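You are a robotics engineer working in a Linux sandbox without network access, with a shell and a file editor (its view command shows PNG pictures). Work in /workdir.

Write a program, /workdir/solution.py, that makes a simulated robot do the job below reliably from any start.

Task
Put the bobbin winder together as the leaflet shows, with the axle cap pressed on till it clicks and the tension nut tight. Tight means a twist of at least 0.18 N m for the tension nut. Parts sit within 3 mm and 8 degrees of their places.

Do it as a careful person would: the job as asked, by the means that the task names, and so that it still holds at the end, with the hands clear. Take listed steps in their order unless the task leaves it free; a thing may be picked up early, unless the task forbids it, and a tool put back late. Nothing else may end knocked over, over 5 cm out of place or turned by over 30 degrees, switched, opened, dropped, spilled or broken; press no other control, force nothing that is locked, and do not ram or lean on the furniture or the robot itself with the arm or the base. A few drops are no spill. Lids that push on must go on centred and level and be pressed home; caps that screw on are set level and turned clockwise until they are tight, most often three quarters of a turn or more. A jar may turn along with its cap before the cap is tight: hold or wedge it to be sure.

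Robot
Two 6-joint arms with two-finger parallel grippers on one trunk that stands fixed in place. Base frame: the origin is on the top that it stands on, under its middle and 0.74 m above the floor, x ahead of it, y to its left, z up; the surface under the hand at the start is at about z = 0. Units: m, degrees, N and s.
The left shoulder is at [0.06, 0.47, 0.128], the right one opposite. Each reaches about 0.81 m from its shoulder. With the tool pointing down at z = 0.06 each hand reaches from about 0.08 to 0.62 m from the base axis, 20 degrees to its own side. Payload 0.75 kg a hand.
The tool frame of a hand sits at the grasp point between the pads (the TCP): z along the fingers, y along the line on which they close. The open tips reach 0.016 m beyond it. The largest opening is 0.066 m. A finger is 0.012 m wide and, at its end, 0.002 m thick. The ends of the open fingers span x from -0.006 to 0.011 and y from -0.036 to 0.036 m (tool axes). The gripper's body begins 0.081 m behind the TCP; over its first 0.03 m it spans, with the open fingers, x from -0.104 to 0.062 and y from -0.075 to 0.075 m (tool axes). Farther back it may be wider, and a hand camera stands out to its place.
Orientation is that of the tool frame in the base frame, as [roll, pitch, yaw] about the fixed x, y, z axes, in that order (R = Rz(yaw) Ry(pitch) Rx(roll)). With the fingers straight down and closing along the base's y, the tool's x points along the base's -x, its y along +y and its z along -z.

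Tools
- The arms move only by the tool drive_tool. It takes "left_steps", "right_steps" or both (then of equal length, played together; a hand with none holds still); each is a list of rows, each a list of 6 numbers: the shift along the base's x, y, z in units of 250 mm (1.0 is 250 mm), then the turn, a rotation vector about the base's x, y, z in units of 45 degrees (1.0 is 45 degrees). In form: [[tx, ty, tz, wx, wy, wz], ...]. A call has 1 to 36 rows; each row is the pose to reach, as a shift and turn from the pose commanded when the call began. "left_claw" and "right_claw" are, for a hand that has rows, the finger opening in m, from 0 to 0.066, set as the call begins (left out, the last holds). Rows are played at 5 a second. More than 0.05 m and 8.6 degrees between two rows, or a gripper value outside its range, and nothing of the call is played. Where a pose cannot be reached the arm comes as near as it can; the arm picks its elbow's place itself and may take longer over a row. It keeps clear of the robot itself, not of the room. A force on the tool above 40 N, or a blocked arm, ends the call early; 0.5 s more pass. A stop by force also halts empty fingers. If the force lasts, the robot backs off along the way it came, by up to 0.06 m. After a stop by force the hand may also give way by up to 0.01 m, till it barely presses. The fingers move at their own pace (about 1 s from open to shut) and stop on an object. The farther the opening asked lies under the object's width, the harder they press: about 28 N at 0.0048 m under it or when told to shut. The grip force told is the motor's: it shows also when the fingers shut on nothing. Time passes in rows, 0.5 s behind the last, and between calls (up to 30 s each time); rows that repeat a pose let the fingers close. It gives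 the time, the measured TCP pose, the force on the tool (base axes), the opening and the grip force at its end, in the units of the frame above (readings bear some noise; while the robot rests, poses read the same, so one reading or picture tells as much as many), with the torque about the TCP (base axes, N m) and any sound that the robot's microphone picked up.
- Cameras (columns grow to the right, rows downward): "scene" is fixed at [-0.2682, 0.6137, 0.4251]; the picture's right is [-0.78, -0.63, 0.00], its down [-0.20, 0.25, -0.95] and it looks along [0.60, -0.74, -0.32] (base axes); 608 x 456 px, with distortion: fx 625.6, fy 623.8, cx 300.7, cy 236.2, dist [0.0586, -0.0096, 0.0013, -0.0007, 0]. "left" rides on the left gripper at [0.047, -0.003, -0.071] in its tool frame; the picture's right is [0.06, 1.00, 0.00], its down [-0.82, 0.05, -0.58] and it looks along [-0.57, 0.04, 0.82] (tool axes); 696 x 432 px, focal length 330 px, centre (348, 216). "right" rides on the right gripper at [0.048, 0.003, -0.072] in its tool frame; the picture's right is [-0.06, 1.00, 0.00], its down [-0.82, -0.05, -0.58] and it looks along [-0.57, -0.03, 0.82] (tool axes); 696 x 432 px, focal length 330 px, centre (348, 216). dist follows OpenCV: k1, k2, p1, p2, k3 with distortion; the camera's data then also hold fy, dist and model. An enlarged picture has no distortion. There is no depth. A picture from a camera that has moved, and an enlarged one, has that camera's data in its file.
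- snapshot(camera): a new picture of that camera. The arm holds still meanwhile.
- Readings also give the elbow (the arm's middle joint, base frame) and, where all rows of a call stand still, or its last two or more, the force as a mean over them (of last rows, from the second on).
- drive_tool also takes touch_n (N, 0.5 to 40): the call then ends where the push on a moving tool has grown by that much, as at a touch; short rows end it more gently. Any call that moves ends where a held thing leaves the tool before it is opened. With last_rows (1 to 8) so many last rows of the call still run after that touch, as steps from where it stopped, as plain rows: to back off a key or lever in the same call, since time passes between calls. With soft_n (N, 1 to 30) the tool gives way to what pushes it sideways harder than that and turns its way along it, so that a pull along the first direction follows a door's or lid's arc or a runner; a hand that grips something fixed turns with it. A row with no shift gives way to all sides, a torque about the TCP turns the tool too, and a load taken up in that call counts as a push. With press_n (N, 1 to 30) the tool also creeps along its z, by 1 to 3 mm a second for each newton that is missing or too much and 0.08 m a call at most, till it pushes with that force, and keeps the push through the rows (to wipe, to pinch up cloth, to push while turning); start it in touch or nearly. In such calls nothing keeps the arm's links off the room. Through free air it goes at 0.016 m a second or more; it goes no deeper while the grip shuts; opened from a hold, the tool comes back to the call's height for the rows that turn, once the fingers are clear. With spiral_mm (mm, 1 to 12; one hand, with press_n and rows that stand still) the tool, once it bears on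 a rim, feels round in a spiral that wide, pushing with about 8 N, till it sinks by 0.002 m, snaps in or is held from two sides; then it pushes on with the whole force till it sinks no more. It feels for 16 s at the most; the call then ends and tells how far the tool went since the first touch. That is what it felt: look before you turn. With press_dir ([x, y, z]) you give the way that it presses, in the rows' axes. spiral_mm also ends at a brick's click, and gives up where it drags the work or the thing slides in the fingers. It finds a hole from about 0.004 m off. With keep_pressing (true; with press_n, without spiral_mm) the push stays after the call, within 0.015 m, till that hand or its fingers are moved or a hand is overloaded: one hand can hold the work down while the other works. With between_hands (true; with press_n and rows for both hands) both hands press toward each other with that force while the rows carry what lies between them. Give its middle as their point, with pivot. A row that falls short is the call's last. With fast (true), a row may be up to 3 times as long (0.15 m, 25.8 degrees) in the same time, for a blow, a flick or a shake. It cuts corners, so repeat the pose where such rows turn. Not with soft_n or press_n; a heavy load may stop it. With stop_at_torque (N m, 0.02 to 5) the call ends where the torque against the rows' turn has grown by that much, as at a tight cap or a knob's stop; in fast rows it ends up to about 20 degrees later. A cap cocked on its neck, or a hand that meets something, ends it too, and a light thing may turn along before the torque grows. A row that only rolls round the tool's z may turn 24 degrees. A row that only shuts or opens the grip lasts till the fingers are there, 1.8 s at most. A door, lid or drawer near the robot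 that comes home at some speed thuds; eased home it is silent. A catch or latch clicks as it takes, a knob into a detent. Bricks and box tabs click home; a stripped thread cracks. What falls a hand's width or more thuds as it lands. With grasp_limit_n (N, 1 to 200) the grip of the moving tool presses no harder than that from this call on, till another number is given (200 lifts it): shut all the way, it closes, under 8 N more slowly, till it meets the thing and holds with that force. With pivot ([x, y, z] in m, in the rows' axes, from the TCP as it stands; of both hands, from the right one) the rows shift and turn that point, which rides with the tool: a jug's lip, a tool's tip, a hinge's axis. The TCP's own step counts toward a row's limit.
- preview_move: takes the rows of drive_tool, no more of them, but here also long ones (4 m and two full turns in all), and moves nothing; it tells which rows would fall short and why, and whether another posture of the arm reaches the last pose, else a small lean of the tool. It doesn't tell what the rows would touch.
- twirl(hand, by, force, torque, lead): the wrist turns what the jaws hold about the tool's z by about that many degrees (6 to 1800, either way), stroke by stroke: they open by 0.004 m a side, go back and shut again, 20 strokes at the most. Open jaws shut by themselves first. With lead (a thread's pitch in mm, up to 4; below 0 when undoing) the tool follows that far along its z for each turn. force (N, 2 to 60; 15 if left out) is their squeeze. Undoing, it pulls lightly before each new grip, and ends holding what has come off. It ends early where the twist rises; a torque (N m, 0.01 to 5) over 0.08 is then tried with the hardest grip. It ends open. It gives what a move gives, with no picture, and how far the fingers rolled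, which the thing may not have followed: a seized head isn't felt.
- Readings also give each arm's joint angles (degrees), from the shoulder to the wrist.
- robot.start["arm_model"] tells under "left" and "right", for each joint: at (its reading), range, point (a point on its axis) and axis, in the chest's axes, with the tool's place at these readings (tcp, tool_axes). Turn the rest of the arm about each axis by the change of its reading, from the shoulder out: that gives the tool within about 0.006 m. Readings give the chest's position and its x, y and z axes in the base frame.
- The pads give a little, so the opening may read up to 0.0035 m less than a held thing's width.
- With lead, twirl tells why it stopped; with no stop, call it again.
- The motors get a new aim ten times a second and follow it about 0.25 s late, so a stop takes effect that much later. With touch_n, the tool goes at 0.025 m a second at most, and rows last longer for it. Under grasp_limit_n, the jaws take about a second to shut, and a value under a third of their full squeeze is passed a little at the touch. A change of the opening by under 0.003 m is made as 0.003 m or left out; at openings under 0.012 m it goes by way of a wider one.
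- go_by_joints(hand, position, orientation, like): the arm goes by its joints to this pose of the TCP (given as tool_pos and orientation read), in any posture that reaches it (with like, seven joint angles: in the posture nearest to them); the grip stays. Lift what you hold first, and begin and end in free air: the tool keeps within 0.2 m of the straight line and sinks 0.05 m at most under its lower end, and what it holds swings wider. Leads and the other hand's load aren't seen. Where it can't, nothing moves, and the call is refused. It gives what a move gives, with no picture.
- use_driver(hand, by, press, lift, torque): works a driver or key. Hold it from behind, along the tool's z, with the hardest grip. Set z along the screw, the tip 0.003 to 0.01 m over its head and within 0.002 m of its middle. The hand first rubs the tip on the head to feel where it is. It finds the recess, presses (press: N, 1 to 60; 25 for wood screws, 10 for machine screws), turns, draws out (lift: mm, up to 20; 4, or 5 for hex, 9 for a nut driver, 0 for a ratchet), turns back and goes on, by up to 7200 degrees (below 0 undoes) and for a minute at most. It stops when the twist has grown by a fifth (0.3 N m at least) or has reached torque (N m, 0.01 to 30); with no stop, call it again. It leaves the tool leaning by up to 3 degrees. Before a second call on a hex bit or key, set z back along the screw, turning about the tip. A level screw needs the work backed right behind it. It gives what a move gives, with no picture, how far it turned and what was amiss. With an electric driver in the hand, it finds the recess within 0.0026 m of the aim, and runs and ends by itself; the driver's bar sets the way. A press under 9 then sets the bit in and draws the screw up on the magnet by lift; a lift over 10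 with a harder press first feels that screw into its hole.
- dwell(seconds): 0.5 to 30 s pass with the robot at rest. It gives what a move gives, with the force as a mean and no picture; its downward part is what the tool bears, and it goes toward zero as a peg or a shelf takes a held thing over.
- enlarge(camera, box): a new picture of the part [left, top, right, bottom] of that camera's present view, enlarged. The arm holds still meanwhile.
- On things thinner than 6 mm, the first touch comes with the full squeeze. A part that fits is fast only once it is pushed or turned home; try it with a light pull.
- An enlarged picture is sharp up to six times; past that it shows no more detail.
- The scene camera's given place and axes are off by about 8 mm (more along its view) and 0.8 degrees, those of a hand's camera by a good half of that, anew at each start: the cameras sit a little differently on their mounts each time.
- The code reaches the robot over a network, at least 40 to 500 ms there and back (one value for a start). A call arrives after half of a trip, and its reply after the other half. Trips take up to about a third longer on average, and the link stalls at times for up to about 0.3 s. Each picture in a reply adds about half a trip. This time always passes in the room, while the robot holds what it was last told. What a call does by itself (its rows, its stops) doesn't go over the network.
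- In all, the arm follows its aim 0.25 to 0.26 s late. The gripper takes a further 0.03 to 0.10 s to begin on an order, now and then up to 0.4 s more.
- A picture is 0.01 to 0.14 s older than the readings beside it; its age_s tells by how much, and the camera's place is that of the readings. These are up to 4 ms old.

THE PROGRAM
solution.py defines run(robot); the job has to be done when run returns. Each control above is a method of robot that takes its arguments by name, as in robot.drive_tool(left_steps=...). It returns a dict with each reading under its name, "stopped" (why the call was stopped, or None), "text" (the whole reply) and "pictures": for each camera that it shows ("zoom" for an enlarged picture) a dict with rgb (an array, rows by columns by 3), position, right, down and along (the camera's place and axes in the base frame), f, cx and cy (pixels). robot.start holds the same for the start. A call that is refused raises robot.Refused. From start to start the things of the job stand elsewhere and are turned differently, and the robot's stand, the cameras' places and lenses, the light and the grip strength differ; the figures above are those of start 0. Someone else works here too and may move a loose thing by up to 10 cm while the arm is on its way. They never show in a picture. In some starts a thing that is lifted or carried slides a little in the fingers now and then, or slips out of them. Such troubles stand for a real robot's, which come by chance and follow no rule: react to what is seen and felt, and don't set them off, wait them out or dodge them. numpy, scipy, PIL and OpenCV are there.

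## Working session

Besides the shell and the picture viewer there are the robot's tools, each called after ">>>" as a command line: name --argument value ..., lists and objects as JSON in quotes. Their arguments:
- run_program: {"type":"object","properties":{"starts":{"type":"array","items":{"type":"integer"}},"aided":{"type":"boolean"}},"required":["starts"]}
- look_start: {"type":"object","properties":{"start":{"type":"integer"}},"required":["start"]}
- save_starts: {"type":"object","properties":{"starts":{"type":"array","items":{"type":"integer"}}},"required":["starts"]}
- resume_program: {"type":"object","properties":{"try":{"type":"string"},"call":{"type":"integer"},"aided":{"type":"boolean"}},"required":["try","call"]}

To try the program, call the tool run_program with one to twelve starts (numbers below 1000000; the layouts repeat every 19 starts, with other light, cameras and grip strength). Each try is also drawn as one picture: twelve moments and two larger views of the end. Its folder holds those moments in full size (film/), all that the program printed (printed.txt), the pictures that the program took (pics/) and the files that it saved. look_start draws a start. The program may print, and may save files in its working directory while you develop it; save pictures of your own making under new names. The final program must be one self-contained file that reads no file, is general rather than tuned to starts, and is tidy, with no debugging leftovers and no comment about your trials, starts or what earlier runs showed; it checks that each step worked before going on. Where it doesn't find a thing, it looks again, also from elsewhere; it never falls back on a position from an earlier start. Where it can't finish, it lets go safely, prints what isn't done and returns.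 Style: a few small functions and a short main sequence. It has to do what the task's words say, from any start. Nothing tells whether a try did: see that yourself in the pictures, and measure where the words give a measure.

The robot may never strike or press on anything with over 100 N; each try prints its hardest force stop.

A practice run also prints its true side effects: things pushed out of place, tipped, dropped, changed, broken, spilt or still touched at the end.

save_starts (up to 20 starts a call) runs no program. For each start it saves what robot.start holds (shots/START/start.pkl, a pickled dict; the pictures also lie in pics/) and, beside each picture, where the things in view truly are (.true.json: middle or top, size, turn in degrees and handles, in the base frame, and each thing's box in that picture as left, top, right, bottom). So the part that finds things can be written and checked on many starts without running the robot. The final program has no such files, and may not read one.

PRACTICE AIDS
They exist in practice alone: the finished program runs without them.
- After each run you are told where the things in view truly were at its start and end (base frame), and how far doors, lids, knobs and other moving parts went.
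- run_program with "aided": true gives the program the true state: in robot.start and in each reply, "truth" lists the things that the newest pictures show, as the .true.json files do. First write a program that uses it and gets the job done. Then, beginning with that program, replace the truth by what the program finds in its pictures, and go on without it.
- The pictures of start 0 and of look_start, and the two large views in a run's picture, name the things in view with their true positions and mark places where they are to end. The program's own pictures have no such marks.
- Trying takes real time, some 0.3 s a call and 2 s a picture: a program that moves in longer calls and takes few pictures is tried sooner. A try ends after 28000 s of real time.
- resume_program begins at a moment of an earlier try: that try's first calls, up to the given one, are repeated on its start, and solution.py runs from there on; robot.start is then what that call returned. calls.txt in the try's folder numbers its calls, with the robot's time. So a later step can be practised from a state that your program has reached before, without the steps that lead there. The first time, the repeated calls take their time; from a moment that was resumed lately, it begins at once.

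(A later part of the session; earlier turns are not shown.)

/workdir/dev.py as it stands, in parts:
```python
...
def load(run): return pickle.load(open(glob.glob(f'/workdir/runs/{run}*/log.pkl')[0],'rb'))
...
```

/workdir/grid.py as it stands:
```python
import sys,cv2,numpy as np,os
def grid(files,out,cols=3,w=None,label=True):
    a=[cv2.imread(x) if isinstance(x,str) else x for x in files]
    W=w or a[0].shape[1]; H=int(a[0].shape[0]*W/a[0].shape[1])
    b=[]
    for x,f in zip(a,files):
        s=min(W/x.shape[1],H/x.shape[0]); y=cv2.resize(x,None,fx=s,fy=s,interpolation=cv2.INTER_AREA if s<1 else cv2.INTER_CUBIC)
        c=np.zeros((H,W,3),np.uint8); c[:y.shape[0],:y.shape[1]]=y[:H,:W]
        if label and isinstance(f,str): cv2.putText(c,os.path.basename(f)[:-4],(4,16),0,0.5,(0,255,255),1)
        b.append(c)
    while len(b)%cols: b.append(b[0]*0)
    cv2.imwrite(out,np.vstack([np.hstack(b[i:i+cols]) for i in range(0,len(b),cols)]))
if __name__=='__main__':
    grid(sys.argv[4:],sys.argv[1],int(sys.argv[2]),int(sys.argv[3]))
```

```bash
cd /workdir; cat build.py devtail.py dev.py showfits.py calls.py extra.py
```

```text
import sys,glob
# build.py final | dev | main_x.py
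mode=sys.argv[1]
s=''.join(open(f).read() for f in sorted(glob.glob('src/[a-y]_*.py')))
s+=open(mode).read() if mode.endswith('.py') else open('src/z_run.py').read()
if mode=='final': s=''.join(l for l in s.splitlines(True) if not l.strip().startswith('dbg('))
else: s+=open('devtail.py').read()
if len(sys.argv)>2:
    import pickle,base64
    d=glob.glob(f'runs/{sys.argv[2]}*')[0]; start=pickle.load(open((glob.glob(f'runs/{sys.argv[4]}*')[0] if len(sys.argv)>4 else d)+'/log.pkl','rb'))[0]
    start={k:start[k] for k in('arm_model','chest position','pictures')}
    for p in start['pictures'].values(): p.pop('rgb')
    s+='_RESUME = %r\n'%base64.b64encode(pickle.dumps((pickle.load(open(d+'/states.pkl','rb'))[int(sys.argv[3])],start)))
open('solution.py','w').write(s); compile(s,'solution.py','exec'); print(len(s.splitlines()),'lines')


# ================================================================ development wrapper (not part of the final program)
import pickle as _pickle, traceback as _tb, time as _time
_LOG, _TRACE, _BENCH, _STATES = [], [], [], {}
_bench_init = Bench.__init__
def _binit(self, robot):
    _bench_init(self, robot); _BENCH.append(self)
Bench.__init__ = _binit
def _state():
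    b = _BENCH[0]
    return _pickle.loads(_pickle.dumps(dict(arms=[{k: v for k, v in vars(a).items() if k not in ('robot', 'chain', 'lens', 'load')} | {'load': a.load and a.load.name} for a in b.arms], pegs=b.pegs, base=b.base, board=b.board,
                loose={p.name: v for p, v in b.loose.items()}, fitted=[p.name for p in b.fitted])))
def resumed(robot):
    import base64
    st, start = _pickle.loads(base64.b64decode(_RESUME)); b = Bench.__new__(Bench); b.arms = []; P = {p.name: p for p in PARTS}
    for d in st['arms']:
        a = Arm.__new__(Arm); vars(a).update(d); a.load = P.get(d.get('load')); a.robot = robot; a.lens = {**start['pictures'][a.name], 'rgb': np.zeros((432, 696, 3), np.uint8)}
        a.chain = Chain(start['arm_model'][a.name], frame(position=start['chest position'])); b.arms.append(a)
    b.base, b.board, b.loose, b.fitted = st['base'], st['board'], {P[n]: v for n, v in st['loose'].items()}, [P[n] for n in st['fitted']]
    b.pegs = st.get('pegs', []); _BENCH.append(b)
    return b
_view_init = View.__init__
def _init(self, picture, *a, **k):
    _view_init(self, picture, *a, **k); self.call = picture.get("call", 0); self.cam_name = picture.get("cam_name")
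View.__init__ = _init
def _plain(x):
    if isinstance(x, View): return dict(view=x.call, cam=x.cam_name, camera=x.camera, tool=x.tool, gap=x.gap, f=x.f, middle=x.middle)
    if isinstance(x, Part): return "part:" + x.name
    if isinstance(x, Arm): return "arm:" + x.name
    if isinstance(x, dict): return {_plain(k) if isinstance(k, Part) else k: _plain(v) for k, v in x.items()}
    if isinstance(x, (list, tuple)): return [_plain(v) for v in x]
    if isinstance(x, (np.ndarray, float, int, str, bool, type(None), np.generic)): return x
    return str(type(x))
def _traced(name):
    f = globals().get(name)
    if f is None: return
    def g(*a, **k):
        t = _time.process_time(); r = f(*a, **k)
        _TRACE.append((name, len(_LOG), _plain(a), _plain(k), _plain(r), _time.process_time() - t)); return r
    globals()[name] = g
for _n in ("fit_part", "fit_base", "fit_held", "find_base", "spot_parts"): _traced(_n)
class _Robot:
    def __init__(s, r):
        s._r = r; s.start = r.start; s.Refused = r.Refused
        for c, p in r.start.get("pictures", {}).items(): p["cam_name"] = c
    def __getattr__(s, n):
        def call(**k):
            if _BENCH: _STATES[len(_LOG)] = _state()
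            r = getattr(s._r, n)(**k)
            for c, p in r.get("pictures", {}).items(): p["call"] = len(_LOG) + 1; p["cam_name"] = c
            _LOG.append((n, k, {**r, "pictures": {c: {a: b for a, b in p.items() if a != "rgb"} for c, p in r.get("pictures", {}).items()}}))
            return r
        return call
def F(q, n=1): return ' '.join('%.*f' % (n, u) for u in np.ravel(q))
def dbg(*a): print("  [%d]" % len(_LOG), *a)
_run = run
def run(robot):
    try: _run(_Robot(robot))
    except Exception: print(_tb.format_exc())
    finally: _pickle.dump((robot.start, _LOG, _TRACE), open("log.pkl", "wb")); _pickle.dump(_STATES, open("states.pkl", "wb"))
import glob,pickle,os
exec(''.join(open(f).read() for f in sorted(glob.glob('/workdir/src/[a-y]_*.py'))))
from grid import grid
def load(run): return pickle.load(open(glob.glob(f'/workdir/runs/{run}*/log.pkl')[0],'rb'))
def rpose(r,h): return frame(Rotation.from_euler('xyz',r[h+'_orientation'],degrees=True).as_matrix(),r[h+'_tool_pos'])
def mount_of(st,h):
    m=st['arm_model'][h]
    return inverse(frame(Rotation.from_matrix(np.array(m['tool_axes']).T).as_matrix(),st[h+'_tool_pos']))@camera_pose(st['pictures'][h])
_off={}
def offset_of(st,h):
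    key=(id(st),h)
    if key not in _off:
        v=mkview(st['pictures'][h],st,h,st[h+'_finger_gap'],False); f=fit_fingers(v,v.tool0,v.gap)
        _off[key]=(inverse(v.camera)@f.pose,st,f.share)
    return _off[key][0]
def mkview(pic,st,h,gap=0.066,mask=True):
    cam=camera_pose(pic); tool=cam@inverse(mount_of(st,h))
    if mask: cam=tool@inverse(offset_of(st,h))
    v=View(pic,cam,tool,gap)
    if not mask: v.tool0=v.tool; v.tool=None
    return v
def draw(v,pts,scale=1,col=(0,0,255),im=None):
    if im is None: im=cv2.resize(v.rgb[...,::-1],None,fx=scale,fy=scale,interpolation=cv2.INTER_CUBIC)
    for p in pts:
        if np.all(abs(p)<3000): cv2.circle(im,tuple(((p+.5)*scale*16-8).astype(int)),14,col,-1,cv2.LINE_AA,4)
    return im
def show(v,outline,pose,scale=1,hidden=None,**k): return draw(v,v.pixels(placed_outline(v,outline,pose,hidden)[0]),scale,**k)
F=lambda q,n=1:' '.join('%6.*f'%(n,u) for u in np.ravel(q))
def dbg(*a): pass
class Run:
    def __init__(s,name):
        s.dir=sorted(glob.glob(f'/workdir/runs/{name}*'))[0] if not os.path.isdir(name) else name
        s.start,s.log,s.trace=pickle.load(open(s.dir+'/log.pkl','rb'))
        fs=sorted((f for f in glob.glob(s.dir+'/pics/*.png') if not os.path.basename(f).startswith('000')),key=lambda f:int(os.path.basename(f).split('_')[0]))
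        ns=[n for n,c in enumerate(s.log,1) if c[2]['pictures']]; s.files=dict(zip(ns,fs))
        if len(ns)!=len(fs): print('picture count',len(ns),len(fs))
    def picture(s,n,cam=None):
        if n==0: return s.start['pictures'][cam]
        c,p=list(s.log[n-1][2]['pictures'].items())[0]
        return {**p,'rgb':np.ascontiguousarray(cv2.imread(s.files[n])[...,::-1])}
    def view(s,d):
        v=View(s.picture(d['view'],d['cam']),d['camera'],d['tool'],d['gap']); v.call=d['view']; return v
    def revive(s,x):
        if isinstance(x,dict) and 'view' in x: return s.view(x)
        if isinstance(x,dict): return {s.revive(k):s.revive(v) for k,v in x.items()}
        if isinstance(x,str) and x.startswith('part:'): return [p for p in PARTS if p.name==x[5:]][0]
        if isinstance(x,list): return [s.revive(v) for v in x]
        return x
import sys
from dev import *
# showfits.py run cols width call...
r=Run(sys.argv[1]); ims=[]; want=[int(a) for a in sys.argv[4:]]
for name,n,a,k,res,t in r.trace:
    if n in want and name in('fit_part','fit_base'):
        a=r.revive(a)
        for v in ([a[0]] if name=='fit_part' else a[0]):
            o=partial(part_outline,a[1]) if name=='fit_part' else partial(base_outline,fitted=a[4] if len(a)>4 else ())
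            im=show(v,o,res[0]); cv2.putText(im,'%d %.2f %d'%(n,res[1],res[2]),(5,22),0,.7,(0,255,255),2); ims.append(im)
grid(ims,'v/a.png',int(sys.argv[2]),int(sys.argv[3]))
from dev import *
import sys
st,log,tr=load(sys.argv[1]); want=sys.argv[4:] 
for i in range(int(sys.argv[2]),int(sys.argv[3])+1):
    n,k,r=log[i-1]
    T=[(t['name'].split()[-1],F(np.array(t['centre'])*1e3,0).split(),t['yaw'],t['tilt']) for t in r.get('truth',[]) if t['name'].split()[-1] in want]
    T=' '.join('%s %s y%d t%d'%(a,','.join(b),c,d) for a,b,c,d in T)
    if n=='drive_tool':
        h='left' if 'left_steps' in k else 'right'; rows=np.array(k[h+'_steps'])
        print(i,h[0],len(rows),*(' '.join(x.split()) for x in (F(rows[-1,:3]*250),'|',F(rows[-1,3:]*45),'| p',F(np.array(r[h+'_tool_pos'])*1e3),'| j',F(np.array(r[h+'_joint angles'])[JOINTS]),'| F',F(r[h+'_ft_force'],0))),'T',r[h+'_wrist_torque'][2],'g',r[h+'_finger_gap'],T)
    else: print(i,n,T)
from dev import *
import sys
st,log,tr=load(sys.argv[1])
for i,(c,k,r) in enumerate(log,1):
    ex=[l for l in r['text'].splitlines() if not l.startswith(('left_','right_','chest','clock','left joints','right joints','head pan','stops so far')) and c=='drive_tool']
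    if ex: print(i,r['clock'],ex)
```

```bash
cd /workdir; ls runs | tail -30; ls runs/026_start10; cat runs/026_start10/printed.txt | head -120 | cut -c1-170
```

```text
002_start1
003_start10
004_start10
005_start10
006_start10
007_start8
008_start3
009_start17
010_start3
011_start3
012_start17
012_start22
012_start3
013_start0
013_start1
014_start3
015_start10
015_start14
015_start3
016_start3
017_start3
018_start3
019_start17
020_start17
021_start17
022_start17
023_start17
024_start17
025_start10
026_start10
calls.txt
film
film.png
log.pkl
pics
printed.txt
solution.py
states.pkl
  [31] calib 11 -0.5 0.5 -0.4 -0.9 1.1 -0.5 | 0.4 -0.6 0.5 1.8 -3.1 -2.4 | tilt 0.1 0.2 0.0 -0.1 -0.1 -0.1 rms 1.05 3.1 base 209.3 17.6 26.0 -23.7
  [31] board 246.0 -18.6 1.0 0.6
  [31] truth {'name': 'tyred spindle', 'centre': [0.158, -0.306, 0.027], 'size': [0.025, 0.025, 0.041], 'yaw': 177.0, 'tilt': 0, 'foot_top_z': [0.006, 0.047]}
  [31] truth {'name': 'crank wheel', 'centre': [0.33, -0.166, 0.027], 'size': [0.09, 0.09, 0.042], 'yaw': -90.0, 'tilt': 0, 'foot_top_z': [0.006, 0.048]}
  [31] truth {'name': 'axle cap', 'centre': [0.082, -0.215, 0.014], 'size': [0.022, 0.022, 0.016], 'yaw': -168.0, 'tilt': 0, 'foot_top_z': [0.006, 0.022]}
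  [31] truth {'name': 'tension disc', 'centre': [0.242, 0.158, 0.016], 'size': [0.03, 0.029, 0.004], 'yaw': -90.0, 'tilt': 0, 'foot_top_z': [0.014, 0.018]}
  [31] truth {'name': 'tension disc', 'centre': [0.242, 0.228, 0.016], 'size': [0.03, 0.029, 0.004], 'yaw': -90.0, 'tilt': 0, 'foot_top_z': [0.014, 0.018]}
  [31] truth {'name': 'tension nut', 'centre': [0.183, 0.316, 0.008], 'size': [0.026, 0.026, 0.015], 'yaw': 147.0, 'tilt': 0, 'foot_top_z': [0.0, 0.015]}
  [31] truth {'name': 'brass bobbin', 'centre': [0.172, -0.192, 0.02], 'size': [0.02, 0.019, 0.012], 'yaw': -90.0, 'tilt': 0, 'foot_top_z': [0.014, 0.026]}
  [31] truth {'name': 'spool felt', 'centre': [0.317, 0.228, 0.017], 'size': [0.04, 0.038, 0.005], 'yaw': -90.0, 'tilt': 0, 'foot_top_z': [0.014, 0.019]}
  [31] truth {'name': 'thread spool', 'centre': [0.383, 0.031, 0.034], 'size': [0.031, 0.029, 0.056], 'yaw': 10.0, 'tilt': 0, 'foot_top_z': [0.006, 0.062]}
  [31] SLIDE 35.0 45.0 0.0 left 315 0
  [36] base moved 0.4 -0.8 0.8 -0.18 0.30 0.01 share 0.88 361 sd 0.04 0.04 0.11
  [46] base moved -0.2 -0.3 1.0 0.14 0.01 -0.41 share 0.25 107 sd 0.08 0.13 0.50
  [46] base moved -0.8 -1.9 -0.2 0.14 0.22 -14.12 share 0.87 354 sd 0.04 0.05 0.12
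  [46] PLAN tyred spindle right 240 12 0.4
  [50] measure tyred spindle moved 4.3 -1.3 -0.4 tilt 0.4 share 0.87 241
  [52] measure tyred spindle moved -0.4 -0.1 0.5 tilt 0.3 share 0.86 230
  [54] at grasp 0.1 0.1 0.8
  [57] measure tyred spindle moved 0.6 0.1 -0.4 tilt 0.3 share 0.80 145
  [57] in hand -1.8 -0.1 32.7 axis 11.7 -0.0 gap 14.7
  [59] measure tyred spindle moved -0.3 0.0 0.6 tilt 0.9 share 0.82 148
  [59] in hand -1.9 -0.0 32.4 axis 11.9 0.0 gap 14.7
  [61] base moved -0.6 0.8 -0.3 -0.24 -0.04 0.05 share 0.94 261 sd 0.06 0.05 0.13
  [63] measure tyred spindle moved -0.3 -0.0 -0.2 tilt 0.8 share 0.85 154
  [63] in hand -1.9 -0.0 32.5 axis 11.9 -0.0 gap 14.7
  [69] over pin 0.8 -0.3 -1.1
  [70] lowered 0.2 -1.2 0.4
  [71] seated short 2.1
  [76] measure tyred spindle moved -0.1 -0.6 -0.2 tilt 0.4 share 0.86 236
  [76] PLAN crank wheel right 150 0 0.0
  [79] measure crank wheel moved 1.7 1.7 0.6 tilt 0.2 share 0.79 391
  [81] measure crank wheel moved 0.3 0.1 0.2 tilt 0.3 share 0.85 368
  [82] at grasp 0.3 -0.6 0.4
  [85] measure crank wheel moved 0.5 -0.3 0.9 tilt 0.6 share 0.87 303
  [85] in hand 2.4 -0.1 30.2 axis 0.0 -0.1 gap 25.0
  [87] measure crank wheel moved 1.2 -0.2 0.1 tilt 0.5 share 0.79 277
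  [87] in hand 2.4 -0.1 30.2 axis 0.0 -0.1 gap 25.0
  [89] base moved 0.9 1.1 -0.8 -0.01 -0.00 -0.05 share 0.59 40 sd 0.17 0.23 1.01
  [89] base moved 0.9 1.1 -0.9 -0.01 0.05 -0.05 share 0.58 39 sd 0.24 0.45 1.86
the winder base is not where it was; trying again
  [101] PLAN crank wheel right 180 12 0.7
  [104] measure crank wheel moved 0.8 -1.4 -0.3 tilt 0.3 share 0.80 394
  [106] measure crank wheel moved -0.0 -0.0 0.3 tilt 0.2 share 0.82 354
  [108] at grasp 0.4 -0.2 0.0
  [111] measure crank wheel moved 0.6 0.5 0.8 tilt 0.8 share 0.85 309
  [111] in hand -2.2 -0.2 29.6 axis 11.9 0.1 gap 24.5
  [113] measure crank wheel moved 0.8 -0.2 0.1 tilt 0.8 share 0.82 295
  [113] in hand -2.1 -0.1 29.6 axis 11.8 -0.2 gap 24.5
  [115] base moved 1.3 1.3 -1.2 -0.17 -0.28 0.38 share 0.65 76 sd 0.34 0.29 0.51
  [117] measure crank wheel moved 0.7 0.2 -0.2 tilt 0.4 share 0.82 294
  [117] in hand -2.1 -0.1 29.6 axis 11.9 -0.2 gap 24.5
  [123] over pin -0.3 -0.6 -3.2
  [124] lowered -0.6 -0.5 5.0
  [126] measure crank wheel moved 0.6 0.2 0.1 tilt 0.3 share 0.82 295
  [126] in hand -2.1 -0.1 29.6 axis 11.9 -0.1 gap 24.5
  [128] over pin -0.0 0.2 0.1
  [129] lowered -1.5 0.2 5.2
  [131] measure crank wheel moved 1.0 -0.3 -0.4 tilt 0.6 share 0.83 296
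  [131] in hand -2.1 -0.1 29.6 axis 11.9 -0.1 gap 24.5
  [137] over pin 0.7 0.6 1.2
  [138] lowered 0.4 -0.1 6.4
  [140] measure crank wheel moved 0.3 -0.0 -0.1 tilt 0.6 share 0.83 296
  [140] in hand -2.1 -0.1 29.6 axis 11.9 -0.2 gap 24.5
  [143] over pin -0.3 -0.4 0.9
  [144] lowered -1.1 -0.4 4.7
  [146] measure crank wheel moved 0.7 -0.0 -0.0 tilt 0.5 share 0.82 293
  [146] in hand -2.1 -0.1 29.6 axis 11.9 -0.1 gap 24.5
  [152] over pin -1.2 -0.8 -3.7
  [153] lowered -1.4 -0.1 2.2
  [154] seated short 3.1
  [159] measure crank wheel moved -0.9 -0.7 1.1 tilt 0.6 share 0.79 421
  [159] PLAN axle cap right 150 12 1.0
  [163] measure axle cap moved 3.8 -3.8 -1.4 tilt 0.7 share 0.92 123
  [165] measure axle cap moved 0.2 0.2 0.5 tilt 0.8 share 0.86 115
  [167] at grasp 0.6 0.2 -1.0
  [170] measure axle cap moved -1.1 -0.3 0.2 tilt 0.7 share 0.87 83
  [170] in hand 2.9 -0.2 18.3 axis 12.6 0.5 gap 20.8
  [173] measure axle cap moved 0.8 -0.1 -0.1 tilt 0.6 share 0.92 87
  [173] in hand 2.9 -0.2 18.4 axis 12.4 0.5 gap 20.8
  [175] base moved -0.4 0.2 -0.2 0.23 -0.31 -0.14 share 0.82 185 sd 0.11 0.07 0.20
  [177] measure axle cap moved 0.7 -0.0 -0.2 tilt 0.3 share 0.91 86
  [177] in hand 2.9 -0.2 18.4 axis 12.5 0.4 gap 20.8
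  [182] over pin -0.5 0.0 0.0
  [183] lowered -0.1 0.2 5.3
  [185] measure axle cap moved 0.8 0.3 0.1 tilt 0.3 share 0.92 87
  [185] in hand 2.9 -0.2 18.4 axis 12.5 0.4 gap 20.8
  [185] over pin 0.0 0.4 1.4
  [186] lowered -1.2 -0.7 2.3
  [187] seated short 2.1
  [192] measure axle cap moved -0.6 -0.4 2.0 tilt 0.1 share 0.89 117
  [198] press 5 -0.2 -0.7 3.8 [1.0, 6.7, 13.2] None
  [200] PLAN tension disc left 120 12 0.5
  [204] measure tension disc moved -0.9 0.8 -3.6 tilt 2.1 share 0.55 110
  [206] measure tension disc moved -0.4 -0.3 0.6 tilt 1.4 share 0.54 107
  [207] at grasp 0.4 -0.5 1.3
  [210] measure tension disc moved 1.0 -0.5 1.4 tilt 0.5 share 0.50 75
  [210] in hand 2.0 0.1 13.2 axis 12.0 -0.2 gap 28.5
  [212] measure tension disc moved 0.3 -0.4 0.5 tilt 2.1 share 0.54 80
  [212] in hand 2.2 -0.0 12.7 axis 12.4 2.0 gap 28.5
  [214] base moved -0.6 -2.6 1.8 -0.12 0.14 -0.33 share 0.98 227 sd 0.05 0.06 0.29
  [216] measure tension disc moved -0.8 -0.4 1.6 tilt 2.3 share 0.86 125
  [216] in hand 3.6 0.1 10.7 axis 11.6 0.1 gap 28.5
  [221] over pin -0.1 0.3 0.2
  [222] lowered -0.3 -0.8 -0.0
  [223] seated short -0.0
  [228] measure tension disc moved 0.9 0.2 -3.4 tilt 2.4 share 0.61 121
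  [231] base moved -0.2 -0.7 -0.3 -0.21 -0.15 0.23 share 0.79 115 sd 0.16 0.13 0.36
  [232] measure tension disc moved -0.3 -1.0 0.4 tilt 0.1 share 0.80 165
  [232] PLAN second tension disc left 30 12 0.4
  [235] measure second tension disc moved -2.5 -0.5 -0.4 tilt 0.4 share 0.84 167
  [237] measure second tension disc moved -0.2 -0.4 0.3 tilt 0.5 share 0.84 167
  [240] at grasp -0.5 -0.2 0.4
  [243] measure second tension disc moved -0.2 0.1 -0.9 tilt 0.4 share 0.77 113
  [243] in hand 2.8 0.0 12.2 axis 11.6 0.4 gap 28.0
  [245] measure second tension disc moved -0.2 -0.2 -0.2 tilt 0.2 share 0.86 126
  [245] in hand 2.9 0.0 12.0 axis 11.3 0.4 gap 28.0
  [247] base moved -0.0 0.8 0.2 0.21 0.10 -0.22 share 1.00 192 sd 0.15 0.11 0.44
  [249] measure second tension disc moved 0.1 -0.3 -0.3 tilt 0.2 share 0.83 121
  [249] in hand 2.9 0.1 12.0 axis 11.2 0.2 gap 28.0
```

View /workdir/start0/pics/000_scene.png

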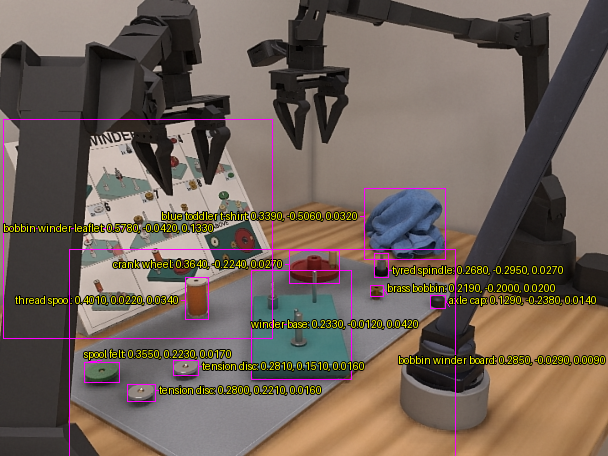

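```bash
cd /workdir; python3 extra.py 026 | cut -c1-260 | head -20; python3 - <<'E'
from dev import *
st,log,tr=load('026')
print(st['arm_model']['left']['range'], st['arm_model']['right']['range'])
print(log[40][2]['text'][:1500])
E
```

```text
189 289.8 ['heard: snap']
293 440.7 ["left hand out of reach, approached as far as the arm can: row 2 (row 2: the arm would meet the robot's body; short by 0.003 m and 0.0 degrees)"]
294 441.8 ["left hand out of reach, approached as far as the arm can: row 2 (row 2: the arm would meet the robot's body; short by 0.009 m and 0.0 degrees)"]
295 442.8 ["left hand out of reach, approached as far as the arm can: row 1 (row 1: the arm would meet the robot's body; short by 0.015 m and 0.0 degrees)"]
296 444.0 ["left hand out of reach, approached as far as the arm can: row 2 (row 2: the arm would meet the robot's body; short by 0.004 m and 0.0 degrees)"]
297 445.3 ["left hand out of reach, approached as far as the arm can: row 3 (row 3: the arm would meet the robot's body; short by 0.012 m and 0.0 degrees)"]
298 446.9 ["left hand out of reach, approached as far as the arm can: row 4 (row 4: the arm would meet the robot's body; short by 0.004 m and 0.0 degrees)"]
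299 448.1 ["left hand out of reach, approached as far as the arm can: row 2 (row 2: the arm would meet the robot's body; short by 0.004 m and 0.0 degrees)"]
301 452.4 ["left hand out of reach, approached as far as the arm can: row 2 (row 2: the arm would meet the robot's body; short by 0.001 m and 10.0 degrees)"]
313 474.6 ["left hand out of reach, approached as far as the arm can: row 6 (row 6: the arm would meet the robot's body; short by 0.0 m and 8.0 degrees)"]
315 477.2 ["left hand out of reach, approached as far as the arm can: row 3 (row 3: the arm would meet the robot's body; short by 0.003 m and 9.0 degrees)"]
373 564.0 ["left hand out of reach, approached as far as the arm can: row 3 (row 3: the arm would meet the robot's body; short by 0.007 m and 1.0 degrees)"]
374 565.1 ["left hand out of reach, approached as far as the arm can: row 2 (row 2: the arm would meet the robot's body; short by 0.009 m and 1.0 degrees)"]
375 566.3 ["left hand out of reach, approached as far as the arm can: row 2 (row 2: the arm would meet the robot's body; short by 0.007 m and 1.0 degrees)"]
376 567.5 ["left hand out of reach, approached as far as the arm can: row 2 (row 2: the arm would meet the robot's body; short by 0.006 m and 1.0 degrees)"]
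377 568.6 ["left hand out of reach, approached as far as the arm can: row 2 (row 2: the arm would meet the robot's body; short by 0.006 m and 1.0 degrees)"]
381 576.0 ["left hand out of reach, approached as far as the arm can: row 4 (row 4: the arm would meet the robot's body; short by 0.0 m and 9.0 degrees)"]
383 582.8 ["stopped in row 17 (left hand): the arm was blocked (arm near the robot's body); the commanded pose is now the measured one"]
394 594.6 ["left hand out of reach, approached as far as the arm can: row 1 (row 1: the arm would meet the robot's body; short by 0.007 m and 1.0 degrees)"]
396 599.5 ["left hand out of reach, approached as far as the arm can: row 4 (row 4: the arm would meet the robot's body; short by 0.0 m and 9.0 degrees)"]
[[-175.0, 175.0], [-104.0, 70.0], [0.0, 0.0], [2.0, 178.0], [-175.0, 175.0], [-105.0, 126.0], [-175.0, 175.0]] [[-175.0, 175.0], [-104.0, 70.0], [0.0, 0.0], [2.0, 178.0], [-175.0, 175.0], [-105.0, 126.0], [-175.0, 175.0]]
clock: 88.2
left_tool_pos: [0.218, 0.0486, 0.0495]
left_orientation: [-177.9, 1.8, 111.0]
left_ft_force: [-0.9, 1.1, -2.8]
left_wrist_torque: [-0.14, -0.33, -0.01]
left_finger_gap: 0.0057
left_grasp_force: 32.5
left_joint angles: [68.5, 23.4, 0.0, 92.4, 2.4, 62.5, -1.6]
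left_elbow: [0.1241, 0.3079, 0.38]
right_tool_pos: [0.2909, -0.3737, 0.263]
right_orientation: [178.2, -3.2, -92.7]
right_ft_force: [2.8, 1.7, 0.4]
right_wrist_torque: [0.06, 0.0, -0.05]
right_finger_gap: 0.066
right_grasp_force: 0.1
right_joint angles: [24.3, -18.3, 0.0, 102.4, -2.1, 98.9, -63.3]
right_elbow: [0.0259, -0.486, 0.432]
left joints allow a turn about the tool's z of: [170.0, -170.0]
chest position: [0.0001, -0.0002, 0.128]
chest axes: [[1.0, 0.0, 0.0], [0.0, 1.0, 0.0], [0.0, 0.0, 1.0]]
head pan, tilt: [1.5, 57.6]
```

```bash
cd /workdir; cat lay.py t5.py; sed -n 120,200p runs/026_start10/printed.txt | cut -c1-150
```

```text
from dev import *
import json
NAMES=dict(zip(('tyred spindle', 'crank wheel', 'axle cap', 'tension disc', 'tension disc2', 'tension nut', 'brass bobbin', 'spool felt', 'thread spool'),PARTS))
def layout(n):
    st=pickle.load(open(f'shots/{n}/start.pkl','rb')); T={}; D={}
    for c in ('scene','left','right'):
        th=json.load(open(f'shots/{n}/pics/000_{c}.true.json'))['things']
        for t in th:
            if t['name']=='bobbin winder board': T[t['name']]=t
        for t in th:
            if t['name']=='tension disc': D[round(t['centre'][1],2)]=t
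            else: T[t['name']]=t
    D=[D[k] for k in sorted(D)]; T['tension disc']=D[0]; T['tension disc2']=D[-1]
    if 'bobbin winder board' not in T: T['bobbin winder board']=dict(yaw=-90,centre=[D[0]['centre'][0],D[0]['centre'][1]-.18])
    b=Bench.__new__(Bench); b.arms=[]
    for name in('left','right'):
        a=Arm.__new__(Arm); a.name=name; a.side=1 if name=='left' else -1
        a.chain=Chain(st['arm_model'][name],frame(position=st['chest position'])); a.offsets=np.zeros(6); a.lag=np.zeros(6); a.note(st)
        a.lens=st['pictures'][name]; a.mount=a.told_mount=inverse(a.pose)@camera_pose(a.lens); b.arms.append(a)
    t=T['winder base']; R=turn(Z,t['yaw']); b.base=frame(R,(*t['centre'][:2],PLATE_TOP))
    t=T['bobbin winder board']; b.board=frame(turn(Z,t['yaw']+90),(*t['centre'][:2],0))
    b.loose={p:frame(turn(Z,T[k]['yaw']),(*T[k]['centre'][:2],T[k]['foot_top_z'][0])) for k,p in NAMES.items() if k in T}; b.fitted=[]
    return b,T
if __name__=='__main__':
  for n in range(19):
    b,T=layout(n); stud=carry(b.base,STUD.foot+0.046*Z)
    def st(p): return [a.strain(frame(pointing_down(90*a.side*-1),p)) for a in b.arms]
    sh=[(np.hypot(x,y),x,y) for x in np.arange(-.08,.081,.005) for y in np.arange(-.08,.081,.005) if min(st(stud+[x,y,0]))<.6]
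    print(n,len(b.loose),'base',F(b.base[:2,3]*1e3,0),F(heading(b.base[:3,0]),0),'stud',F(stud[:2]*1e3,0),'strain',F(st(stud),2),'shift',F(np.array(min(sh))*1e3,0))
from lay import *
import time,sys
for n in map(int,sys.argv[1:]) if sys.argv[1:] else range(19):
    b,T=layout(n); b.pegs=[]
    for a in b.arms: a.load=None
    t=time.time(); sh=base_shift(b); out=f'{n} shift {F(sh[:2]*1e3,0)} '
    if sh.any():
        p=best_plan(b,KNOB,b.seat(KNOB),shifted(b.seat(KNOB),sh),[0]); out+=f'knob {p and (p.arm.name,p.yaw,p.lean,round(p.effort,1))} '
        b.base=shifted(b.base,sh)
    for part in PARTS:
        if part in b.loose:
            p=best_plan(b,part,b.loose[part],b.seat(part)); out+=f'| {part.name.split()[-1][:4]} '+(f'{p.arm.name[0]}{p.lean} {p.effort:.1f}' if p else 'NONE'); del b.loose[part]
        b.fitted.append(part)
    print(out,'t %.0f'%(time.time()-t))
  [249] in hand 2.9 0.1 12.0 axis 11.2 0.2 gap 28.0
  [255] over pin 0.8 0.5 -0.6
  [256] lowered 0.3 0.1 -0.6
  [257] seated short 0.4
  [262] measure second tension disc moved 0.4 0.5 0.2 tilt 0.4 share 0.85 171
  [262] PLAN tension nut left 300 -24 2.5
  [265] measure tension nut moved -4.1 -1.4 0.6 tilt 0.4 share 0.62 115
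  [267] measure tension nut moved 0.2 -0.5 -0.1 tilt 0.4 share 0.59 112
  [268] at grasp 0.0 0.4 -0.5
  [271] measure tension nut moved -0.5 0.2 0.6 tilt 0.8 share 0.58 80
  [271] in hand 6.1 0.1 17.3 axis -23.6 -0.3 gap 25.0
  [274] measure tension nut moved -0.2 -1.0 -0.1 tilt 0.7 share 0.61 83
  [274] in hand 6.1 0.1 17.4 axis -23.6 -0.3 gap 25.0
  [276] base moved -0.1 -0.7 0.1 -0.13 0.04 0.24 share 0.79 135 sd 0.17 0.21 0.37
  [278] measure tension nut moved 0.3 -0.3 -0.4 tilt 0.4 share 0.61 84
  [278] in hand 6.2 0.1 17.4 axis -23.6 -0.3 gap 25.0
  [281] over pin 0.2 -0.0 -0.8
  [282] lowered -0.0 0.2 0.6
  [283] seated short 0.3
  [288] measure tension nut moved -0.6 0.8 -0.6 tilt 0.5 share 0.66 123
  [292] base moved 1.1 -0.1 0.6 0.13 0.15 -0.19 share 0.99 120 sd 0.15 0.13 0.22
the tension nut does not come tight; trying again
a move of the left arm was refused: row 2 steps farther than a row can; nothing moved; trying again
  [336] truth {'name': 'tension nut', 'centre': [0.156, 0.063, 0.065], 'size': [0.026, 0.026, 0.015], 'yaw': -142.0, 'tilt': 0, 'foot_top_z': [0.058, 
  [336] PLAN tension nut left 150 12 1.0
  [340] measure tension nut moved -1.3 -0.3 0.2 tilt 0.3 share 0.66 83
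  [342] measure tension nut moved -0.4 0.6 0.5 tilt 0.7 share 0.65 94
  [346] at grasp -0.0 -0.5 -1.3
  [349] measure tension nut moved 0.1 -0.3 0.0 tilt 2.9 share 0.65 81
  [349] in hand 1.2 0.0 17.3 axis 9.7 0.1 gap 24.8
  [351] measure tension nut moved -0.1 -0.4 -0.4 tilt 1.2 share 0.66 83
  [351] in hand 1.2 0.1 17.3 axis 9.6 -0.1 gap 24.8
  [353] base moved -0.3 0.2 0.1 0.06 0.04 -0.04 share 1.00 92 sd 0.57 1.60 2.49
  [355] measure tension nut moved -0.1 0.2 -0.7 tilt 1.0 share 0.61 76
  [355] in hand 1.2 0.1 17.3 axis 9.7 -0.1 gap 24.8
  [361] over pin -0.0 -0.0 0.4
  [362] lowered -0.6 1.7 0.9
  [363] seated short 4.8
  [368] measure tension nut moved -0.3 0.8 -0.5 tilt 1.2 share 0.69 126
  [372] base moved 0.7 -0.3 -0.0 -0.02 -0.06 -0.11 share 1.00 91 sd 0.18 0.15 0.32
  [382] stroke -1.2 2.9 4.5 0.02 26.0
  [384] twist 0.09 25.0
  [385] twist 0.12 24.8
  [386] twist 0.09 24.8
  [387] twist 0.06 24.8
  [388] twist 0.05 24.8
  [389] twist 0.05 24.8
  [390] twist 0.07 24.8
  [391] twist 0.09 24.8
  [392] twist 0.08 24.8
  [393] twist 0.04 24.8
  [397] stroke -0.5 2.3 -0.5 0.06 24.3
  [403] stroke -1.9 6.5 -2.0 0.05 23.8
  [405] twist 0.19 22.7
  [406] twist 0.19 22.7
  [407] twist 0.22 22.7
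  [412] measure tension nut moved 0.3 4.1 0.8 tilt 6.0 share 0.58 86
  [415] base moved 0.2 -0.1 -1.0 -0.02 -0.08 1.38 share 0.12 20 sd 1.81 0.58 2.00
  [415] base moved -1.6 3.9 -0.3 0.14 -0.31 -1.96 share 0.92 143 sd 0.15 0.10 0.18
  [416] measure tension nut moved -1.3 6.6 5.4 tilt 0.3 share 0.66 122
  [419] base moved 0.3 0.8 -1.0 0.21 0.19 -0.20 share 0.97 229 sd 0.07 0.06 0.14
  [420] measure tension nut moved 1.9 4.7 2.2 tilt 2.3 share 0.39 70
  [420] PLAN bobbin right 165 0 0.3
  [424] measure bobbin moved 3.0 -1.9 0.9 tilt 0.9 share 0.87 133
  [426] measure bobbin moved 0.0 0.2 -0.2 tilt 0.9 share 0.87 131
  [427] at grasp -0.6 0.1 -0.6
  [430] measure bobbin moved 1.0 0.7 1.6 tilt 2.4 share 0.80 74
  [430] in hand 2.6 -0.1 9.9 axis 1.2 1.9 gap 19.2
  [433] measure bobbin moved 0.2 -0.2 0.2 tilt 0.5 share 0.87 81
  [433] in hand 2.5 -0.1 10.1 axis 1.4 2.1 gap 19.2
  [435] base moved 0.9 1.3 -0.1 -0.14 -0.27 0.11 share 0.97 137 sd 0.07 0.10 0.17
  [437] measure bobbin moved 0.3 -0.3 -0.0 tilt 0.5 share 0.86 80
  [437] in hand 2.5 -0.1 9.9 axis 1.3 2.1 gap 19.2
  [443] over pin 1.4 -0.7 -1.8
  [444] lowered 1.3 -0.0 7.1
  [446] measure bobbin moved 0.4 -0.1 -0.3 tilt 0.4 share 0.83 77
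  [446] in hand 2.5 -0.1 10.0 axis 1.4 2.0 gap 19.2
  [447] over pin -0.4 -0.3 -0.9
  [448] lowered 0.2 -1.0 -0.1
  [449] seated short 2.4
  [454] measure bobbin moved -0.8 0.6 3.1 tilt 0.7 share 0.80 121
```

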